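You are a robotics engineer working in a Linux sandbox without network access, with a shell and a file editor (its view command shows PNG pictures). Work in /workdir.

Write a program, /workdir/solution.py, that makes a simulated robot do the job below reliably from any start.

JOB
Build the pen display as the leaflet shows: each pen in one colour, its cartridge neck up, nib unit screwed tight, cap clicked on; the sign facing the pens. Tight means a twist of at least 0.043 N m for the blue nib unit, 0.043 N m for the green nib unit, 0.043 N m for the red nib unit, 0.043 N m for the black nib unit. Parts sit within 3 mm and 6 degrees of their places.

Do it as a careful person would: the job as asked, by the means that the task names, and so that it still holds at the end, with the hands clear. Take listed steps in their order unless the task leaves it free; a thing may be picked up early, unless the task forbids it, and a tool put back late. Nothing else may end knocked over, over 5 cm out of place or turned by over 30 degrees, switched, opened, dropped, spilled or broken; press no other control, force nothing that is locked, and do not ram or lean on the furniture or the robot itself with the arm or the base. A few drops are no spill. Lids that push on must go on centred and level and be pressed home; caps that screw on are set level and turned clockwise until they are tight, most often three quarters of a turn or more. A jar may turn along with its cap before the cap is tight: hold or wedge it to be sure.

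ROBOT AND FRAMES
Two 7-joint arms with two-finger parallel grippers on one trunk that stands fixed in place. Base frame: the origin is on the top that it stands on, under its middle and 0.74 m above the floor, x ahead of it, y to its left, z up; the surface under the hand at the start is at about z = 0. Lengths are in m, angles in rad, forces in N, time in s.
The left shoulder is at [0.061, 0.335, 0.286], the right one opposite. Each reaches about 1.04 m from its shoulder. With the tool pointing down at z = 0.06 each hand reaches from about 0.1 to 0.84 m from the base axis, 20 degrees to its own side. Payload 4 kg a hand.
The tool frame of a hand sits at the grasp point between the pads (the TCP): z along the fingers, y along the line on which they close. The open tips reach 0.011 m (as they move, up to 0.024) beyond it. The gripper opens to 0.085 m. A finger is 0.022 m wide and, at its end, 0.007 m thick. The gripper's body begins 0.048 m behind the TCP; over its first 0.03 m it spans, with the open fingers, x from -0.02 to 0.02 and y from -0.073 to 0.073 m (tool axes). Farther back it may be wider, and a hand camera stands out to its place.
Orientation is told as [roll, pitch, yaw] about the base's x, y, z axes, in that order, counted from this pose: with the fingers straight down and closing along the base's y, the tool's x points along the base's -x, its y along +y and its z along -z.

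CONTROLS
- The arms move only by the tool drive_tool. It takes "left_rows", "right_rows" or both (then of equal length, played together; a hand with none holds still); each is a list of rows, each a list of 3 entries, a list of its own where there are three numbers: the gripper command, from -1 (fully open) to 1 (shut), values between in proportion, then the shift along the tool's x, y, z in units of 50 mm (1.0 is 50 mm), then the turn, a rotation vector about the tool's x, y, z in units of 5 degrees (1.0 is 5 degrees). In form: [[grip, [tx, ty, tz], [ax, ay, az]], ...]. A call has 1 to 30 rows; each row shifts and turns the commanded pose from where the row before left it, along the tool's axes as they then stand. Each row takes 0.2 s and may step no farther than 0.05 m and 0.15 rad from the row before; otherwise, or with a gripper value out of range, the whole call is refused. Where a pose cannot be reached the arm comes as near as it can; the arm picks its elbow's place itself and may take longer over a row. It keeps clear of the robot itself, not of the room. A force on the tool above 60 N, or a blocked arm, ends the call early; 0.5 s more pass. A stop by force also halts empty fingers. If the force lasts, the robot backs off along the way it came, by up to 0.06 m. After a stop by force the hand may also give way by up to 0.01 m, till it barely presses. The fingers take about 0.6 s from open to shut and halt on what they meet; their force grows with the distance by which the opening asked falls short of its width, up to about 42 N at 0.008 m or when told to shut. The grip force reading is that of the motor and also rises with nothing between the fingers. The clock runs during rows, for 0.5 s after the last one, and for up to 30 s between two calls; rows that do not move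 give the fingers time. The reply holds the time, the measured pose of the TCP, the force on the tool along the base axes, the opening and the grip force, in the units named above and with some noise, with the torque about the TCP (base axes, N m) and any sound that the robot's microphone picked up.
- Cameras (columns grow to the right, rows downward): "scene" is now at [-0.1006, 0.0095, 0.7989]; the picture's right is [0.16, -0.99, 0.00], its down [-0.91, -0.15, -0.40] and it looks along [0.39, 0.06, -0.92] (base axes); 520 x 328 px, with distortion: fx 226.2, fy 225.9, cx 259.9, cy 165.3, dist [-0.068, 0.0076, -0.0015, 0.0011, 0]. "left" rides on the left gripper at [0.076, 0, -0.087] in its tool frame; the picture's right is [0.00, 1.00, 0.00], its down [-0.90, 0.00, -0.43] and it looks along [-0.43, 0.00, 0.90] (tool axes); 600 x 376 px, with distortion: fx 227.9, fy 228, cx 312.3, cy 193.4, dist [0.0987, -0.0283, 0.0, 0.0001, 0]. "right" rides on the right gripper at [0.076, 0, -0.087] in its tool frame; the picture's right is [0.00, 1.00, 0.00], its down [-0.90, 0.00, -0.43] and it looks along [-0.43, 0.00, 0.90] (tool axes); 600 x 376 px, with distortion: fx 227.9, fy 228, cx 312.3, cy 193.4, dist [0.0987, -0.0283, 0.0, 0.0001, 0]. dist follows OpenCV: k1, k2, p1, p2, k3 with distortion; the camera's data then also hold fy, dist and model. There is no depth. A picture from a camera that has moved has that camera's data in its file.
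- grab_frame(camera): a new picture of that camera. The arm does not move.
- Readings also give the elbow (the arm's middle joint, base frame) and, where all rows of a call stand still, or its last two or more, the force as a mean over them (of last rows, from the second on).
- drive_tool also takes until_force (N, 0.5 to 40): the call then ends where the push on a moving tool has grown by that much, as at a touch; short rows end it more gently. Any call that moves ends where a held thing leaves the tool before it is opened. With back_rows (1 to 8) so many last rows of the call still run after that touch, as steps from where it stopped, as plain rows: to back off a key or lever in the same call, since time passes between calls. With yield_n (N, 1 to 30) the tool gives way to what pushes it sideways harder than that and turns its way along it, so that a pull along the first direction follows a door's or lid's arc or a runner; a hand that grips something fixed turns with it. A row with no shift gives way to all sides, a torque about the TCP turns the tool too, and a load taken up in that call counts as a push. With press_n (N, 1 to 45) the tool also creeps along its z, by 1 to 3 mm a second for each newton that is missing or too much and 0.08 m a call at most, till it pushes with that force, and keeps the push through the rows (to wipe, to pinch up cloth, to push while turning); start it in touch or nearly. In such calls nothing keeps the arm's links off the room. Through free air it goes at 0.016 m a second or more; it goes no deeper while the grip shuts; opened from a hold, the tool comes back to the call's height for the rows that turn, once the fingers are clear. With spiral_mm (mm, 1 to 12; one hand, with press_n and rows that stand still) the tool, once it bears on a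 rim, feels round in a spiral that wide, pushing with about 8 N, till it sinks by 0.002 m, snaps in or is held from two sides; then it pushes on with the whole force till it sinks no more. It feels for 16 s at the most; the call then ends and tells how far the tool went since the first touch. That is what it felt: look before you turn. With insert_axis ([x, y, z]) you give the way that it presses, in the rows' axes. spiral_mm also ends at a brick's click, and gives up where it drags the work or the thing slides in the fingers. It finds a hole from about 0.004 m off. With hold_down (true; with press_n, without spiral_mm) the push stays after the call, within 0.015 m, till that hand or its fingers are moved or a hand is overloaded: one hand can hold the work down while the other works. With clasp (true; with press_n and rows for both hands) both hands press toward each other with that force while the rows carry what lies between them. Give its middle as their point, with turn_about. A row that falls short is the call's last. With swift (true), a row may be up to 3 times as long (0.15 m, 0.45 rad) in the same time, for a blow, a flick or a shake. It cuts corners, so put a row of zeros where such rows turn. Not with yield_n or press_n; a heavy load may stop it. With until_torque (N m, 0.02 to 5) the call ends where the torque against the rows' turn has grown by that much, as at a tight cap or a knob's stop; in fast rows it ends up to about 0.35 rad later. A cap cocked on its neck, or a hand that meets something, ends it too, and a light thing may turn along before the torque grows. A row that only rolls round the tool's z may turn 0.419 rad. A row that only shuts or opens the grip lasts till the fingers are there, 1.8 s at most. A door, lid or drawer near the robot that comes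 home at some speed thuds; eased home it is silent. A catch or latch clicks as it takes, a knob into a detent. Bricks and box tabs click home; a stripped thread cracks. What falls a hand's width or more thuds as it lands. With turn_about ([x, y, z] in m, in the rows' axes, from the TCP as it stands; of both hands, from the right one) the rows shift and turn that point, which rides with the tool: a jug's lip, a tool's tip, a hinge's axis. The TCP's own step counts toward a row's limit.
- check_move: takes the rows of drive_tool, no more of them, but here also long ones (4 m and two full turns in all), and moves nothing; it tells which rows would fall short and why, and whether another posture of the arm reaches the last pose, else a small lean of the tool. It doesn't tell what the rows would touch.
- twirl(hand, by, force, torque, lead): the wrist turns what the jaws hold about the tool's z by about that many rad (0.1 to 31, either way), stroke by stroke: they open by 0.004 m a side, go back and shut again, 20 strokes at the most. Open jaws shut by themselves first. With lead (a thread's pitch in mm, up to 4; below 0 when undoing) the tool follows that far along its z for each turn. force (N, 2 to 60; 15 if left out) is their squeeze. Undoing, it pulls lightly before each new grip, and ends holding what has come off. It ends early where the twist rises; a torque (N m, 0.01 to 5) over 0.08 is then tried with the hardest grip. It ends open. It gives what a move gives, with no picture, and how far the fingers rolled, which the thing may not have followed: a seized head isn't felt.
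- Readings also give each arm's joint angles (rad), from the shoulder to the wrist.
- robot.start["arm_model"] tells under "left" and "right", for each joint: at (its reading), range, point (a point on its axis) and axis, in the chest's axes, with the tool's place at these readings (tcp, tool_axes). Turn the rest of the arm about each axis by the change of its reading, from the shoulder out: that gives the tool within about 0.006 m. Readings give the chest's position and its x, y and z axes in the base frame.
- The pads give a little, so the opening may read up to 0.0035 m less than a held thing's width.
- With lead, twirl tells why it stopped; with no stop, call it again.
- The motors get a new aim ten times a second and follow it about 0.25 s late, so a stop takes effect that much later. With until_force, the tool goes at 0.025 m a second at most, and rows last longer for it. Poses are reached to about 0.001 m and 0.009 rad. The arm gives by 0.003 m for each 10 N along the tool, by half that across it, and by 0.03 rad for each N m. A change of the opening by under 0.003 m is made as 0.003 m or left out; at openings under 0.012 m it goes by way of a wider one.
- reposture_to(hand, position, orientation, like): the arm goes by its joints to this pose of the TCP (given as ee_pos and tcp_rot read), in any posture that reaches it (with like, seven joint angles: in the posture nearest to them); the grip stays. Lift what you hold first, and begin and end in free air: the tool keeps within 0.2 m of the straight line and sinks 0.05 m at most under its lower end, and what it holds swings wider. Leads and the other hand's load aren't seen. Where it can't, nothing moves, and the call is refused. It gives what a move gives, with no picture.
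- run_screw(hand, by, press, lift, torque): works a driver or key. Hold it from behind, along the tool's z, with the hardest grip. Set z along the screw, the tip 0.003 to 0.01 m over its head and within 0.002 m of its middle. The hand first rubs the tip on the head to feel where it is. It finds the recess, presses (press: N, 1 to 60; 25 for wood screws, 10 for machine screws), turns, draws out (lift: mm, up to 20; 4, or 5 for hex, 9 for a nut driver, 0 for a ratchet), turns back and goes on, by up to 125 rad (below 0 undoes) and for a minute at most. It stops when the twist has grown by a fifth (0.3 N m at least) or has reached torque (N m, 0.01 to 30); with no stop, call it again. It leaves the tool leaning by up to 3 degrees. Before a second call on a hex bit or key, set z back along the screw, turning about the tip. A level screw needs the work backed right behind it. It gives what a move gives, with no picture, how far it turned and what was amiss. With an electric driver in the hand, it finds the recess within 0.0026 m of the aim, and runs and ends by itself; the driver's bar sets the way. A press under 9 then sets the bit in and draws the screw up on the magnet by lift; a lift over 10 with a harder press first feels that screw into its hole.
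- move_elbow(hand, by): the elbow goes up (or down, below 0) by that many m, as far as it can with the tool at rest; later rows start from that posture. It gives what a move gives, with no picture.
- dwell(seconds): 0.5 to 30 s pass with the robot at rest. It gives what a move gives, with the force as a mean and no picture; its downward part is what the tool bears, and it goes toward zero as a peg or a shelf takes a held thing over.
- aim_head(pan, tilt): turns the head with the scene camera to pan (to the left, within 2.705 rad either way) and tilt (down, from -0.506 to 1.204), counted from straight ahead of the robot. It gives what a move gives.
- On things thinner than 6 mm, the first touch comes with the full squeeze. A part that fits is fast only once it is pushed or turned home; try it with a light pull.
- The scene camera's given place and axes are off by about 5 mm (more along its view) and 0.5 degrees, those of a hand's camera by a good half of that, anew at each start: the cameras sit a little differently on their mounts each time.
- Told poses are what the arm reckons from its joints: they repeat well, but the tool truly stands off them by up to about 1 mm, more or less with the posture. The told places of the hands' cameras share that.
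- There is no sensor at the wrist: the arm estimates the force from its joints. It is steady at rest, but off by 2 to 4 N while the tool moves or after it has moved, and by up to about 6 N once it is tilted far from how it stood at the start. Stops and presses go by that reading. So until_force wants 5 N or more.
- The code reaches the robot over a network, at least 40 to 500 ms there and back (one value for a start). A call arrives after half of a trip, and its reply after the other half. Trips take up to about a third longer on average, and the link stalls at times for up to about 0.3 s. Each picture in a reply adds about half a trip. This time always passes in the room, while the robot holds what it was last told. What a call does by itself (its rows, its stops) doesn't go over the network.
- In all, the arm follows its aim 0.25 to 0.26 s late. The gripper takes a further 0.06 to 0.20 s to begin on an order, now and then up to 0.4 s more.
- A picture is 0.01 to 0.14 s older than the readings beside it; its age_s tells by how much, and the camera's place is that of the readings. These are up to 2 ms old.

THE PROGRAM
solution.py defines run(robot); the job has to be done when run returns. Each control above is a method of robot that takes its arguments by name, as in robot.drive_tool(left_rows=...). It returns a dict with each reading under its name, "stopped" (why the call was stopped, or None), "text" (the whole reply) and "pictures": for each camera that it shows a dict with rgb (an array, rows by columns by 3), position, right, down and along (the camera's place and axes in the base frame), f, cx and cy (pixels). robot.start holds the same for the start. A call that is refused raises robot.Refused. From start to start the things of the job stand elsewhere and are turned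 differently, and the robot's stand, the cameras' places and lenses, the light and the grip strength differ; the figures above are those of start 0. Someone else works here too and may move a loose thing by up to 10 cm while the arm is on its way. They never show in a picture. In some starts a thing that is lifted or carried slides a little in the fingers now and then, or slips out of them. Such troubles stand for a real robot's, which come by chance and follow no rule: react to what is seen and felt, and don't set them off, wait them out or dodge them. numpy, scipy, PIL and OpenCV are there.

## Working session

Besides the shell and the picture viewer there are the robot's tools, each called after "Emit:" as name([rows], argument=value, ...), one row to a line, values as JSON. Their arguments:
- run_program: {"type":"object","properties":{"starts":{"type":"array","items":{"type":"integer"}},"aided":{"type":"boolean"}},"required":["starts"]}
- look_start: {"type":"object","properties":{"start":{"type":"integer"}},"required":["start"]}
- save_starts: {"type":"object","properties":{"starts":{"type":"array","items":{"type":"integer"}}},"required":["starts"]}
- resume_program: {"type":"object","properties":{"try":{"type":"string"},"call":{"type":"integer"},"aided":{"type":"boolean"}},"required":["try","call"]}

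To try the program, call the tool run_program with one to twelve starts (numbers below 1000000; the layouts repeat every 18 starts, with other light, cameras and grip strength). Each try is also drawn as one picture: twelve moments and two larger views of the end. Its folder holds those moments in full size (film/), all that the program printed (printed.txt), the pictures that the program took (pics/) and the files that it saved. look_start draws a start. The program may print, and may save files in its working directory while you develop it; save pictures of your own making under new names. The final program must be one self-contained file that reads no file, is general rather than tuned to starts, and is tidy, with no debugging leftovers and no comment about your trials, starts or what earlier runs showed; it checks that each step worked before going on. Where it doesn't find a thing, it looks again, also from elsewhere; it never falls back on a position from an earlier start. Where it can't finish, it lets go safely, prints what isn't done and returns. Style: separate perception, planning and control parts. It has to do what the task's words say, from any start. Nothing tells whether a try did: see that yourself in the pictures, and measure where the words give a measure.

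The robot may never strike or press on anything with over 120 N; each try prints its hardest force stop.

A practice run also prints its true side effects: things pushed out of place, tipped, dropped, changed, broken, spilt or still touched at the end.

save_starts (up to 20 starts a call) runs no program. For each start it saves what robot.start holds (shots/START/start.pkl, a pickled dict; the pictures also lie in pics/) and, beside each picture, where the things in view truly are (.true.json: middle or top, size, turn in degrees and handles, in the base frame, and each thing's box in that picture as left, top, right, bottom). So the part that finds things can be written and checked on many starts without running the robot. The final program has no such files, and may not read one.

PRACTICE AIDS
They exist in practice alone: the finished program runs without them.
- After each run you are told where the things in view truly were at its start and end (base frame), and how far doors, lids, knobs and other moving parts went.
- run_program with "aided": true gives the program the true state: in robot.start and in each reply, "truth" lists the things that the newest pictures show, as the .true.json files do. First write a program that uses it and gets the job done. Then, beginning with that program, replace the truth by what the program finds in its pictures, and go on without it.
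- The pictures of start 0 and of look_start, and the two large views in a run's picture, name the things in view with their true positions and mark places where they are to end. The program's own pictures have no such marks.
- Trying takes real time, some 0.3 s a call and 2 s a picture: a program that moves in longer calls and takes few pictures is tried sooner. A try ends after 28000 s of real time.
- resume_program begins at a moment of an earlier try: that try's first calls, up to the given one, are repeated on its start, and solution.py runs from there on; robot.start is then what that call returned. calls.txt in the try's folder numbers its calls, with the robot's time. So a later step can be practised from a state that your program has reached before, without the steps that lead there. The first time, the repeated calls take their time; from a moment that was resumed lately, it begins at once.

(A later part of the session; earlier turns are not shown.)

```bash
cd /workdir; wc -l dev/src/*.py; cat dev/src/00_head.py dev/src/10_shapes.py
```

```text
   98 dev/src/00_head.py
  241 dev/src/10_shapes.py
  143 dev/src/20_views.py
  149 dev/src/22_edges.py
  201 dev/src/24_parts.py
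  166 dev/src/28_scene.py
   96 dev/src/40_kinematics.py
  106 dev/src/42_routes.py
  157 dev/src/44_grasps.py
   60 dev/src/50_control.py
 1417 total
"""Builds the pen display that the leaflet shows, with a two-armed robot.

The file has five parts: geometry, models of the things, perception, planning and control. The job at
the end ties them together. Poses are 4 x 4 matrices in the base frame, lengths are in metres.
"""
import functools
import itertools
from dataclasses import dataclass, field

import cv2
import numpy as np
from scipy import ndimage
from scipy.spatial.transform import Rotation

MM = 0.001
DEG = np.pi / 180
X, Y, Z = np.eye(3)


# ======================================================================================================
# Geometry
# ======================================================================================================

def unit(vectors):
    vectors = np.asarray(vectors, float)
    return vectors / np.maximum(np.linalg.norm(vectors, axis=-1, keepdims=True), 1e-12)


def angle_between(a, b):
    return float(np.arccos(np.clip(unit(a) @ unit(b), -1, 1)))


def skew(v):
    return np.array([[0, -v[2], v[1]], [v[2], 0, -v[0]], [-v[1], v[0], 0]])


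def shift(vector):
    pose = np.eye(4)
    pose[:3, 3] = vector
    return pose


def turn(rotation_vector):
    pose = np.eye(4)
    angle = np.linalg.norm(rotation_vector)
    if angle > 1e-12:
        k = skew(np.asarray(rotation_vector) / angle)
        pose[:3, :3] += np.sin(angle) * k + (1 - np.cos(angle)) * k @ k
    return pose


def rotation_of(pose):
    return Rotation.from_matrix(pose[:3, :3]).as_rotvec()


def inverse(pose):
    result = np.eye(4)
    result[:3, :3] = pose[:3, :3].T
    result[:3, 3] = -pose[:3, 3] @ pose[:3, :3]
    return result


def transform(pose, points):
    return np.asarray(points) @ pose[:3, :3].T + pose[:3, 3]


def origin(pose):
    return pose[:3, 3]


def axis(pose):
    return pose[:3, 2]


def yaw_of(pose):
    return float(np.arctan2(pose[1, 0], pose[0, 0]))


def heading(angle):
    return np.array([np.cos(angle), np.sin(angle), 0.0])


def pose_along(position, z_axis, x_hint):
    """The pose at a position with the given z axis and its x axis as near to the hint as can be."""
    pose = shift(position)
    pose[:3, 2] = unit(z_axis)
    pose[:3, 1] = unit(np.cross(z_axis, x_hint))
    pose[:3, 0] = np.cross(pose[:3, 1], pose[:3, 2])
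    return pose


def swing(a, b):
    """The rotation vector of the shortest turn from one direction to another."""
    return unit(np.cross(a, b)) * angle_between(a, b)


def distance(a, b):
    return float(np.linalg.norm(origin(a) - origin(b)))


# ======================================================================================================
# Models of the things and of the gripper
# ======================================================================================================

class Piece:
    """A convex solid between two polygons with the same number of corners."""

    def __init__(self, bottom, top, material):
        self.bottom, self.top, self.material = np.array(bottom, float), np.array(top, float), material
        self.corners = np.vstack([self.bottom, self.top])
        base, ahead = self.bottom, np.roll(self.bottom, -1, axis=0)
        lid = np.cross(base[1] - base[0], base[2] - base[0])
        normals = unit(np.vstack([np.cross(ahead - base, self.top - base), lid, lid]))
        anchors = np.vstack([base, base[0], self.top[0]])
        normals *= np.sign(np.sum((anchors - self.corners.mean(0)) * normals, axis=1))[:, None]
        self.normals, self.offsets = normals, np.sum(normals * anchors, axis=1)

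    def moved(self, pose):
        return Piece(transform(pose, self.bottom), transform(pose, self.top), self.material)

    def edges(self):
        """Each edge as its two ends and the normals of its two faces."""
        count = len(self.bottom)
        for i in range(count):
            j = (i + 1) % count
            yield self.bottom[j], self.top[j], self.normals[i], self.normals[j]
            yield self.bottom[i], self.bottom[j], self.normals[i], self.normals[count]
            yield self.top[i], self.top[j], self.normals[i], self.normals[count + 1]

    def faces(self):
        """Each face as quadrilaterals, with its normal."""
        count = len(self.bottom)
        for i in range(count):
            j = (i + 1) % count
            yield (self.bottom[i], self.bottom[j], self.top[j], self.top[i]), self.normals[i]
        for ring, normal in ((self.bottom, self.normals[count]), (self.top, self.normals[count + 1])):
            for i in range(count // 2 - 1):
                yield (ring[i], ring[i + 1], ring[-i - 2], ring[-i - 1]), normal


def polygon(radius, z, sides=24):
    """A regular polygon with a flat toward +x; the radius is that of its flats."""
    angles = (np.arange(sides) + 0.5) * 2 * np.pi / sides
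    radius = radius / np.cos(np.pi / sides) if sides < 12 else radius
    return np.c_[radius * np.cos(angles), radius * np.sin(angles), np.full(sides, z)]


def rectangle(x0, x1, y0, y1, z):
    return np.array([[x0, y0, z], [x1, y0, z], [x1, y1, z], [x0, y1, z]], float)


def lathe(z0, z1, r0, r1, material, sides=24):
    """A cylinder or cone around z, given in millimetres."""
    return Piece(polygon(r0, z0, sides) * MM, polygon(r1, z1, sides) * MM, material)


def box(xs, ys, zs, material):
    """A box, given by its ranges in millimetres."""
    return Piece(rectangle(*xs, *ys, zs[0]) * MM, rectangle(*xs, *ys, zs[1]) * MM, material)


def extruded(half_width, outline, material='black'):
    """A prism along x, given by its outline in millimetres."""
    return Piece(*(np.array([(x, y, z) for y, z in outline]) * MM for x in (-half_width, half_width)), material)


def midpoints(length, spacing):
    count = max(1, round(length / spacing))
    return (np.arange(count) + 0.5) / count


class Shape:
    """A union of convex pieces. Marks are outlines by which it is found, its top face lying to their left."""

    def __init__(self, pieces, marks=(), spacing=2 * MM):
        self.pieces, self.marks, self.spacing = pieces, marks, spacing
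        self.materials = np.array([piece.material for piece in pieces] + [''])
        self.normals = np.vstack([piece.normals for piece in pieces])
        self.offsets = np.concatenate([piece.offsets for piece in pieces])
        self.firsts = np.cumsum([0] + [len(piece.offsets) for piece in pieces[:-1]])
        corners = np.vstack([piece.corners for piece in pieces])
        self.low, self.high = corners.min(0), corners.max(0)
        self.centre = (self.low + self.high) / 2
        self.radius = np.linalg.norm(corners - self.centre, axis=1).max()

    def clearance(self, points):
        """A lower bound on each point's distance from the shape, negative inside."""
        heights = points @ self.normals.T - self.offsets
        return np.maximum.reduceat(heights, self.firsts, axis=1).min(1)

    def cast(self, eye, points, margin=0.0):
        """What the rays from the eye through the points meet first: its material, and the share of the way to it."""
        rate = (points - eye) @ self.normals.T
        crossing = (self.offsets + margin - self.normals @ eye) / np.where(rate == 0, 1e-12, rate)
        enter = np.maximum.reduceat(np.where(rate < 0, crossing, 0), self.firsts, axis=1)
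        leave = np.minimum.reduceat(np.where(rate >= 0, crossing, np.inf), self.firsts, axis=1)
        enter = np.c_[np.where(enter < leave, enter, np.inf), np.full(len(points), 1e6)]
        return self.materials[enter.argmin(1)], enter.min(1)

    def edges(self):
        """Points along the marks, or else along all edges: each with its direction and its faces' normals."""
        if self.marks:
            lines = [(a, b, Z, -Z) for mark in self.marks for a, b in zip(mark, np.roll(mark, -1, axis=0))]
        else:
            lines = [edge for piece in self.pieces for edge in piece.edges()]
        samples = [(a + share * (b - a), unit(b - a), first, second) for a, b, first, second in lines
                   for share in midpoints(np.linalg.norm(b - a), self.spacing)]
        return np.array(samples).transpose(1, 0, 2)

    def outline(self, eye, pixel):
        """The edges seen from the eye: points, directions across them, and the materials behind and ahead."""
        points, along, first, second = self.edges
        rays = points - eye
        across = unit(np.cross(rays, along))
        if self.marks:
            return points, across, np.full(len(points), self.materials[0]), np.full(len(points), '')
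        facing = np.array([np.sum(normal * rays, axis=1) < 0 for normal in (first, second)])
        sharp = np.sum(first * second, axis=1) < 0.7
        keep = (facing[0] != facing[1]) | (facing[0] & sharp)
        points, across = points[keep], across[keep]
        seen = self.cast(eye, points, -0.3 * MM)[1] > 1 - 0.5 * MM / np.linalg.norm(points - eye, axis=1)
        behind, ahead = (self.cast(eye, points + side * pixel * across)[0] for side in (-1, 1))
        flip = behind == ''
        across[flip] *= -1
        behind, ahead = np.where(flip, ahead, behind), np.where(flip, behind, ahead)
        keep = seen & (behind != ahead)
        return points[keep], across[keep], behind[keep], ahead[keep]

    @functools.cache
    def hull(self, step):
        """Points along all edges and across all faces, for collision checks."""
        points = []
        for piece in self.pieces:
            for (a, b, c, d), _ in piece.faces():
                u = np.linspace(0, 1, 2 + int(np.linalg.norm(b - a) / step))[:, None, None]
                v = np.linspace(0, 1, 2 + int(np.linalg.norm(d - a) / step))[None, :, None]
                points.append(((a + u * (b - a)) * (1 - v) + (d + u * (c - d)) * v).reshape(-1, 3))
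        points = np.vstack(points)
        points = points[np.unique(np.round(points / (step / 3)), axis=0, return_index=True)[1]]
        return points[self.clearance(points) > -0.5 * MM]


OPEN_GAP = 0.0853
CAMERA_IN_TOOL = pose_along([0.076, 0, -0.087], [-0.43, 0, 0.903], Y)


def fingertip(gap):
    """How far the fingertips reach beyond the TCP at an opening."""
    return 0.011 + np.sqrt(0.0575 ** 2 - (gap / 2 - 0.0057) ** 2) - 0.044


@functools.cache
def gripper(gap_mm):
    """The palm, the fingers and their links at an opening, in the tool's frame."""
    pad, tip = gap_mm / 2, fingertip(gap_mm * MM) / MM
    knuckle = (63 + 0.11 * gap_mm, -63 - 0.26 * gap_mm)
    links = ((11, [(pad, tip), (pad + 7.5, tip), (pad + 7.5, tip - 38), (pad, tip - 38)]),
             (12, [(pad + 3, tip - 6), (pad + 12.5, tip - 6), (pad + 31, tip - 47), (pad + 3, tip - 50)]),
             (19, [(pad + 1, tip - 39), (pad + 14, tip - 39), (21, -84), (7, -84)]),
             (15, [(pad + 19, tip - 51), (pad + 31, tip - 47), knuckle, (30, -90)]))
    pieces = [extruded(width, [(side * y, z) for y, z in outline]) for width, outline in links for side in (1, -1)]
    return Shape(pieces + [extruded(14, [(-20, -50), (20, -50), (42, -82), (42, -105), (-42, -105), (-42, -82)])])


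WRIST = Shape([lathe(-310, -100, 40, 40, 'white', 12), box((35, 102), (-15, 15), (-130, -84), 'black'),
               box((-56, -28), (-20, 20), (-125, -85), 'black'), box((35, 82), (-47, 47), (-165, -135), 'white')])
LIMB = Shape([lathe(0, 420, 50, 50, 'white', 12)])

PENS = ('blue', 'green', 'red', 'black')
INKS = ('purple', 'orange')
STAND_TOP, STAND_FLOOR = 30 * MM, 8 * MM
PEN_HOLES = {colour: np.array([x, -30, 0]) * MM for colour, x in zip(PENS, (-72, -24, 24, 72))}
INK_WELLS = {colour: np.array([x, 27, 0]) * MM for colour, x in zip(INKS, (-85, 85))}
SIGN_SLOT = np.array([0, 35, 0]) * MM

STAND = Shape([box((-120, 120), (-60, 60), (0, 30), 'white')], spacing=3 * MM, marks=[
    rectangle(-120, 120, -60, 60, 30) * MM, rectangle(-46, 46, -2.1, 2.1, 30)[::-1] * MM + SIGN_SLOT,
    *(polygon(9, 30, 6)[::-1] * MM + hole for hole in PEN_HOLES.values()),
    *(polygon(18, 30)[::-1] * MM + well for well in INK_WELLS.values())])

BOARD_TOP, RACK_TOP, RACK_FLOOR = 12 * MM, 24 * MM, 6 * MM
ROWS = [[np.array([x, y, 0]) * MM for x in (-75, -25, 25, 75)] for y in (0, -52)]
RACK_SLOT = np.array([0, 58, 0]) * MM
RACK = Shape([box((-105, 105), (-80, 80), (0, 24), 'wood')], [rectangle(-105, 105, -80, 80, 24) * MM], 4 * MM)
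BOARD = Shape([box((-105, 105), (-80, 80), (0, 12), 'wood')]
              + [lathe(12, 24, 5.2, 5.2, 'wood', 12).moved(shift(place)) for row in ROWS for place in row],
              [rectangle(-105, 105, -80, 80, 12) * MM], 4 * MM)
TRAY = Shape([Piece(rectangle(-146, 146, -111, 111, 0) * MM, rectangle(-152, 152, -117, 117, 44) * MM, 'grey'),
              Piece(rectangle(-135, 135, -100, 100, 44) * MM, rectangle(-80, 80, -45, 45, 115) * MM, 'grey')],
             [rectangle(-152, 152, -117, 117, 44) * MM, rectangle(-145, 145, -110, 110, 44)[::-1] * MM], 5 * MM)
LEANING = shift([0, -0.0965, 0.003]) @ turn(X * 54 * DEG)
LEAFLET = Shape([extruded(210, [(-97, 0), (97, 0), (95, 266), (-97, 3)], 'white')], spacing=5 * MM, marks=[
    transform(LEANING, rectangle(-210, 210, 0, 325, 0) * MM),
    transform(LEANING, rectangle(31, 177, 12, 77, 0)[::-1] * MM)])
MAST = Shape([Piece(polygon(60, 0, 12) * MM, polygon(40, 800, 12) * MM - 0.1 * X, 'black')])


@dataclass(frozen=True)
class Kind:
    """A kind of part. Its origin is the middle of its lower end; lengths in the profile are millimetres."""
    name: str
    colours: tuple
    profile: tuple      # sections from below: (from, to, lower radius, upper radius, material or None for its colour)
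    seat: float         # the height of its lower end in the finished display
    entry: float        # the height at which its lower end meets what takes it
    top_grip: float     # how far above its lower end the fingertips are when it is held from above
    flats: int = 0      # how many flat sides it has, one of them toward +x; none if it is round

    @property
    def length(self):
        return self.profile[-1][1] * MM

    def radius(self, height):
        heights = np.ravel([(low, high - 1e-6) for low, high, *_ in self.profile]) * MM
        return np.interp(height, heights, np.ravel([section[2:4] for section in self.profile]) * MM)

    def width(self, low, high):
        """Its greatest thickness between two heights."""
        return 2 * self.radius(np.linspace(low, high, 20)).max()

    @functools.cache
    def shape(self, colour):
        if self is SIGN:
            return Shape([box((-1.5, 1.3), (-45, 45), (0, 110), 'white'), box((1.3, 1.5), (-45, 45), (0, 110), colour)])
        return Shape([lathe(*size, material or colour, 24 if material or not self.flats else self.flats)
                      for *size, material in self.profile])


BARREL = Kind('barrel', PENS, ((0, 78, 8.5, 8.5, None), (78, 86, 6, 6, 'gold')), STAND_FLOOR, STAND_TOP, 56 * MM, 6)
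CARTRIDGE = Kind('cartridge', PENS, ((0, 65, 3.4, 3.4, None), (65, 73, 3.2, 3.2, 'white')), 34.5 * MM, 94 * MM, 58 * MM)
NIB = Kind('nib unit', PENS, ((0, 3, 8.6, 8.6, 'gold'), (3, 14, 8.5, 8.5, None), (14, 24, 6.2, 6.2, None),
                              (24, 32, 6.2, 5.2, None), (32, 51, 3.6, 1, 'gold')), 86.5 * MM, 107.5 * MM, 18 * MM)
CAP = Kind('cap', PENS, ((0, 3, 8.7, 8.7, None), (3, 7, 9, 9, 'gold'), (7, 44, 8.8, 8.7, None),
                         (44, 47, 8.7, 6.5, None)), 100 * MM, 138 * MM, 25 * MM)
BOTTLE = Kind('ink bottle', INKS, ((0, 13.5, 17, 17, None), (13.5, 30, 17.2, 17.2, 'white'), (30, 34, 17, 17, None),
                                   (34, 42, 17, 12, None), (42, 58.5, 13, 13, None)), STAND_FLOOR, STAND_TOP, 43 * MM)
SIGN = Kind('sign', ('teal',), ((0, 110, 1.5, 1.5, None),), STAND_FLOOR, STAND_TOP, 85 * MM, 2)
LEAFLET_STEPS = (BARREL, CARTRIDGE, NIB, CAP, BOTTLE, SIGN)
```

```bash
cd /workdir; cat dev/src/20_views.py dev/src/22_edges.py
```

```text
# ======================================================================================================
# Perception
# ======================================================================================================

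@dataclass(eq=False)
class Thing:
    """A thing in the room. Its place is its pose on what carries it, if anything does; None while it isn't known."""
    name: str
    shape: Shape
    place: np.ndarray = None
    carrier: object = None
    kind: Kind = None
    colour: str = None

    @property
    def pose(self):
        return self.place if self.carrier is None else self.carrier.pose @ self.place

    def put(self, pose, carrier=None):
        self.place, self.carrier = pose if carrier is None else inverse(carrier.pose) @ pose, carrier

    @property
    def centre(self):
        return transform(self.pose, self.shape.centre)

    def clearance(self, points):
        return self.shape.clearance(transform(inverse(self.pose), points))

    def hides(self, eye, points, margin):
        rays, toward = unit(points - eye), self.centre - eye
        near = np.linalg.norm(np.cross(rays, toward), axis=1) < self.shape.radius + margin
        if near.any():
            local = inverse(self.pose)
            near[near] = self.shape.cast(transform(local, eye), transform(local, points[near]), margin)[1] < 1
        return near


COLOURS = {'blue': (57, 80, 142), 'green': (54, 116, 64), 'red': (161, 50, 53), 'purple': (107, 60, 145),
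           'orange': (187, 101, 30), 'gold': (170, 125, 45), 'teal': (40, 105, 115), 'wood': (213, 168, 121),
           'black': (55, 52, 50), 'white': (210, 205, 195), 'grey': (150, 150, 150)}


def balanced(image):
    """The image with its colour cast taken out and its grey surfaces, mostly the table, brought to one level."""
    pixels = image[::4, ::4].reshape(-1, 3)
    top = pixels.max(1)
    grey = pixels[(pixels.min(1) > 0.67 * top) & (top > 0.6 * np.median(top)) & (top < 250)]
    if len(grey) < 100:
        return image
    return image * np.float32(140 / np.median(grey.mean(1)) / np.median(grey / grey.mean(1, keepdims=True), axis=0))


def shade(image, material):
    levels = np.log(image + 8) - np.log(np.float32(COLOURS[material]) + 8)
    brightness = levels @ np.float32([1 / 3] * 3)
    tint = levels - brightness[..., None]
    return brightness * {'black': -0.6, 'white': 0.3}.get(material, 0) - np.sqrt((tint * tint) @ np.float32([1] * 3))


def likeness(image, material):
    """For each pixel, how much more it looks like a material than the table and the wood do."""
    return shade(image, material) - shade(np.float32([COLOURS['grey'], COLOURS['wood']]), material).max()


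def softened(difference):
    return difference / (np.abs(difference) + 0.1)


class Mount:
    """How a hand camera truly sits, against where the robot says it does."""

    def __init__(self):
        self.correction = np.eye(4)
        self.calibrated = False


class View:
    """A hand camera's picture, with the tools' poses and openings at that time; the first tool carries it."""

    def __init__(self, picture, mount, tools):
        self.told = pose_along(picture['position'], picture['along'], picture['right'])
        self.mount, self.tools = mount, tools
        self.focal = np.array([picture['f'], picture.get('fy', picture['f'])])
        self.middle = np.array([picture['cx'], picture['cy']])
        self.distortion = np.array(picture.get('dist', np.zeros(5)), float)
        self.image = balanced(cv2.GaussianBlur(picture['rgb'].astype(np.float32), (0, 0), 0.6))
        self.masks, self.maps = {}, {}

    @property
    def pose(self):
        return self.told @ self.mount.correction

    @property
    def eye(self):
        return origin(self.pose)

    def project(self, points):
        local = transform(inverse(self.pose), points)
        flat = np.clip(local[..., :2] / np.maximum(local[..., 2:], 1e-4), -1.6, 1.6)
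        x, y = flat[..., 0], flat[..., 1]
        k1, k2, p1, p2, k3 = self.distortion
        square = np.minimum(x * x + y * y, 2.6)
        gain = 1 + square * (k1 + square * (k2 + square * k3)) + 2 * p1 * y + 2 * p2 * x
        return (flat * gain[..., None] + square[..., None] * [p2, p1]) * self.focal + self.middle

    @property
    def open_mask(self):
        """The pixels that no gripper covers."""
        calibrated = self.mount.calibrated
        if calibrated not in self.masks:
            covered = np.zeros(self.image.shape[:2], np.uint8)
            for index, (tool, gap) in enumerate(self.tools):
                for piece in gripper(round(gap / MM)).pieces + (WRIST.pieces if index else []):
                    points = transform(tool, (piece.corners[:, None] + piece.corners[None]).reshape(-1, 3) / 2)
                    points = points[(points - self.eye) @ axis(self.pose) > 0.02]
                    if len(points) > 2:
                        cv2.fillConvexPoly(covered, cv2.convexHull(np.round(self.project(points)).astype(np.int32)), 1)
            covered[[0, -1]] = covered[:, [0, -1]] = 1
            reach = 5 if calibrated else 25
            self.masks[calibrated] = 1 - cv2.dilate(covered, np.ones((reach, reach), np.uint8)).astype(np.float32)
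        return self.masks[calibrated]

    def sees(self, points, others=(), margin=1.5 * MM):
        seen = sample(self.open_mask, self.project(points)) > 0.99
        for thing in others:
            seen[seen] = ~thing.hides(self.eye, points[seen], margin)
        return seen

    def likeness(self, material):
        if material not in self.maps:
            self.maps[material] = likeness(self.image, material)
        return self.maps[material]


def sample(image, pixels):
    """An image's values at any array of pixel positions; zero outside it."""
    flat = pixels.reshape(-1, 2).astype(np.float32)
    padded = np.zeros((len(flat) // 1024 + 1, 1024, 2), np.float32)
    padded.reshape(-1, 2)[:len(flat)] = flat
    values = cv2.remap(image, padded, None, cv2.INTER_LINEAR)
    return values.reshape(-1, *image.shape[2:])[:len(flat)].reshape(pixels.shape[:-1] + image.shape[2:])


def contrast(inner, outer, beyond):
    """For each edge, a mix of red, green and blue that is high on its inner side and blind to shadows outside."""
    inside = unit(np.reshape([COLOURS[name] for name in inner], (-1, 3)))
    outside = unit(np.reshape([COLOURS.get(name, seen) for name, seen in zip(outer, beyond)], (-1, 3)))
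    outside[inner == 'wood'] = unit(COLOURS['grey'])
    lighter = np.isin(inner, ('white', 'grey')) * (outer == '') + 1.0 * (outer == 'black') - 1.0 * (inner == 'black')
    return unit(inside - outside * np.sum(inside * outside, axis=1, keepdims=True) + lighter[:, None] * 0.4)


@dataclass
class Edges:
    """Model points on edges, how far off the picture shows each edge, and how that changes as the point moves."""
    points: np.ndarray
    slopes: np.ndarray
    offsets: np.ndarray
    found: np.ndarray

    def rows(self, pivot):
        return np.c_[self.slopes, np.cross(self.points - pivot, self.slopes)]

    def weights(self, reach):
        weights = self.found / (1 + (self.offsets / max(0.5, reach / 4)) ** 2)
        return weights / (0.4 ** 2 * (1 + weights.sum() / 60))


def measure_edges(view, shape, pose, reach, others):
    """Looks for a shape's edges within so many pixels of where a pose puts them."""
    eye = transform(inverse(pose), view.eye)
    pixel = np.linalg.norm(eye - shape.centre) / view.focal[0]
    points, across, inner, outer = shape.outline(eye, 0.7 * pixel)
    points, across = transform(pose, points), across @ pose[:3, :3].T
    seen = view.sees(points, others)
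    points, across, inner, outer = points[seen], across[seen], inner[seen], outer[seen]
    pixels = view.project(points)
    jacobian = (view.project(points[:, None] + 1e-5 * np.eye(3)) - pixels[:, None]) / 1e-5
    along = np.einsum('nk,nkj->nj', np.cross(across, points - view.eye), jacobian)
    normals = unit(along[:, ::-1] * [1, -1])
    normals *= np.sign(np.einsum('nk,nkj,nj->n', across, jacobian, normals))[:, None]
    steps = np.arange(-reach - 1, reach + 1.01, 0.5)
    profiles = sample(view.image, pixels[:, None] + steps[:, None] * normals[:, None])
    levels = np.einsum('nsc,nc->ns', profiles, contrast(inner, outer, profiles[:, -1]))
    drops, steps = levels[:, :-2] - levels[:, 2:], steps[1:-1]
    peaks = (drops[:, 1:-1] >= drops[:, :-2]) & (drops[:, 1:-1] >= drops[:, 2:])
    merit = np.where(peaks, drops[:, 1:-1], 0) * np.exp(-0.5 * (steps[1:-1] / reach) ** 2)
    best, index = merit.argmax(1) + 1, np.arange(len(points))
    before, peak, after = (drops[index, best + k] for k in (-1, 0, 1))
    offsets = steps[best] + 0.25 * np.clip((after - before) / np.maximum(2 * peak - before - after, 1e-6), -1, 1)
    return Edges(points, np.einsum('nkj,nj->nk', jacobian, normals), offsets, merit.max(1, initial=0) > 3)


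def nudged(pose, pivot, change):
    return shift(pivot + change[:3]) @ turn(change[3:]) @ shift(-pivot) @ pose


def slack(sideways, upward, tilt, yaw):
    """Standard deviations of a pose, from millimetres and degrees."""
    return np.array([sideways * MM, sideways * MM, upward * MM, tilt * DEG, tilt * DEG, yaw * DEG])


ON_TABLE = slack(30, 0.3, 0.05, 20)


def fit(views, shape, pose, sigmas, others=(), reaches=(4, 2.5, 1.5, 1.5), frames=None):
    """Refines a pose on the edges in some views; gives it and the share of the edges that agree.

    With frames, one for each view, the pose is counted in the frame and the shape moves with it.
    """
    frames = frames or [np.eye(4)] * len(views)
    pivot, change, agreeing = transform(pose, shape.centre), np.zeros(6), []
    for reach in reaches:
        normal, pull = np.diag(sigmas ** -2.0), -change / sigmas ** 2
        agreeing = []
        for view, frame in zip(views, frames):
            edges = measure_edges(view, shape, frame @ nudged(pose, pivot, change), reach, others)
            rows = edges.rows(transform(frame, pivot + change[:3])) @ np.kron(np.eye(2), frame[:3, :3])
            weighted = rows.T * edges.weights(reach)
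            normal, pull = normal + weighted @ rows, pull + weighted @ edges.offsets
            agreeing += list(edges.found & (np.abs(edges.offsets) < 1))
        change = change + np.linalg.solve(normal, pull)
    return nudged(pose, pivot, change), sum(agreeing) / max(len(agreeing), 12)


def calibrate(mount, views, stands):
    """Fits the camera's mount and the stand's pose together, given the stand's pose as each view has it."""
    sigmas = np.r_[slack(30, 0.5, 0.05, 20), slack(4, 4, 0.5, 0.5)]
    measured = [measure_edges(view, STAND, stand, 1.5, ()) for view, stand in zip(views, stands)]
    in_camera = [inverse(view.pose) @ stand for view, stand in zip(views, stands)]
    start, first = mount.correction, shift(origin(stands[0]) * [1, 1, 0]) @ turn(Z * yaw_of(stands[0]))
    change = np.zeros(12)
    for _ in range(4):
        normal, pull = np.diag(sigmas ** -2.0), -change / sigmas ** 2
        joint = nudged(first, origin(first), change[:6])
        for view, edges, stand, relative in zip(views, measured, stands, in_camera):
            as_seen = transform(stand @ inverse(relative) @ inverse(view.pose) @ joint @ inverse(stand), edges.points)
            rows = np.c_[edges.rows(origin(first)), -edges.rows(view.eye) @ np.kron(np.eye(2), view.pose[:3, :3])]
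            weighted = rows.T * edges.weights(1.5)
            normal = normal + weighted @ rows
            pull = pull + weighted @ (edges.offsets + np.sum(edges.slopes * (edges.points - as_seen), axis=1))
        change = change + np.linalg.solve(normal, pull)
        mount.correction = start @ nudged(np.eye(4), np.zeros(3), change[6:])
    return nudged(first, origin(first), change[:6])


MAP_STEP = 3 * MM
MAP_X, MAP_Y = np.arange(0, 0.78, MAP_STEP), np.arange(-0.81, 0.66, MAP_STEP)


def map_points(height):
    x, y = np.meshgrid(MAP_X, MAP_Y, indexing='ij')
    return np.stack([x, y, np.full_like(x, height)], axis=-1)


def edge_map(views, height, mix):
    """The mean direction of the steps in brightness or colour on a level plane, as a vector for each map cell."""
    points = map_points(height)
    total, count = np.zeros(points.shape[:2] + (2,), np.float32), np.zeros(points.shape[:2], np.float32)
    for view in views:
        pixels = view.project(points)
        seen = cv2.erode(sample(view.open_mask, pixels), np.ones((3, 3)))
        level = cv2.GaussianBlur(sample(view.image, pixels) @ np.float32(mix), (0, 0), 0.7)
        slope = np.stack(np.gradient(level), axis=-1)
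        total += slope / np.hypot(np.linalg.norm(slope, axis=-1), 7)[..., None] * seen[..., None]
        count += seen
    return cv2.GaussianBlur(total / (count[..., None] + 0.5), (0, 0), 0.8)


def match_marks(views, shape, yaws, count=3):
    """The poses on the table at which a shape's level marks best match the pictures, with scores, the best first."""
    points, along = shape.edges[:2]
    level = (np.abs(along[:, 2]) < 0.01) & (points[:, 2] < 0.1)
    points, inward = points[level], np.cross(Z, along[level])
    heights, layers = np.unique(points[:, 2].round(4), return_inverse=True)
    mix = contrast(shape.materials[:1], shape.materials[-1:], [COLOURS['grey']])[0]
    maps = np.concatenate([edge_map(views, height, mix) for height in heights], axis=-1)
    half = int(np.linalg.norm(points[:, :2], axis=1).max() / MAP_STEP) + 1
    maps = np.pad(maps, ((half, half), (half, half), (0, 0))).transpose(2, 0, 1).copy()
    best, best_yaw = np.full((len(MAP_X), len(MAP_Y)), -np.inf), np.zeros((len(MAP_X), len(MAP_Y)))
    for yaw in yaws:
        cells = np.round(transform(turn(Z * yaw), points) / MAP_STEP).astype(int) + half
        score = np.zeros(best.shape, np.float32)
        for (i, j, _), layer, direction in zip(cells, layers, transform(turn(Z * yaw), inward) / len(points)):
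            for k in (0, 1):
                score = cv2.scaleAdd(maps[2 * layer + k, i:i + len(MAP_X), j:j + len(MAP_Y)], direction[k], score)
        best_yaw[score > best] = yaw
        best = np.maximum(best, score)
    peaks = sorted(map(tuple, np.argwhere(best == ndimage.maximum_filter(best, 25))), key=lambda cell: -best[cell])
    return [(shift([MAP_X[i], MAP_Y[j], 0]) @ turn(Z * best_yaw[i, j]), float(best[i, j])) for i, j in peaks[:count]]
```

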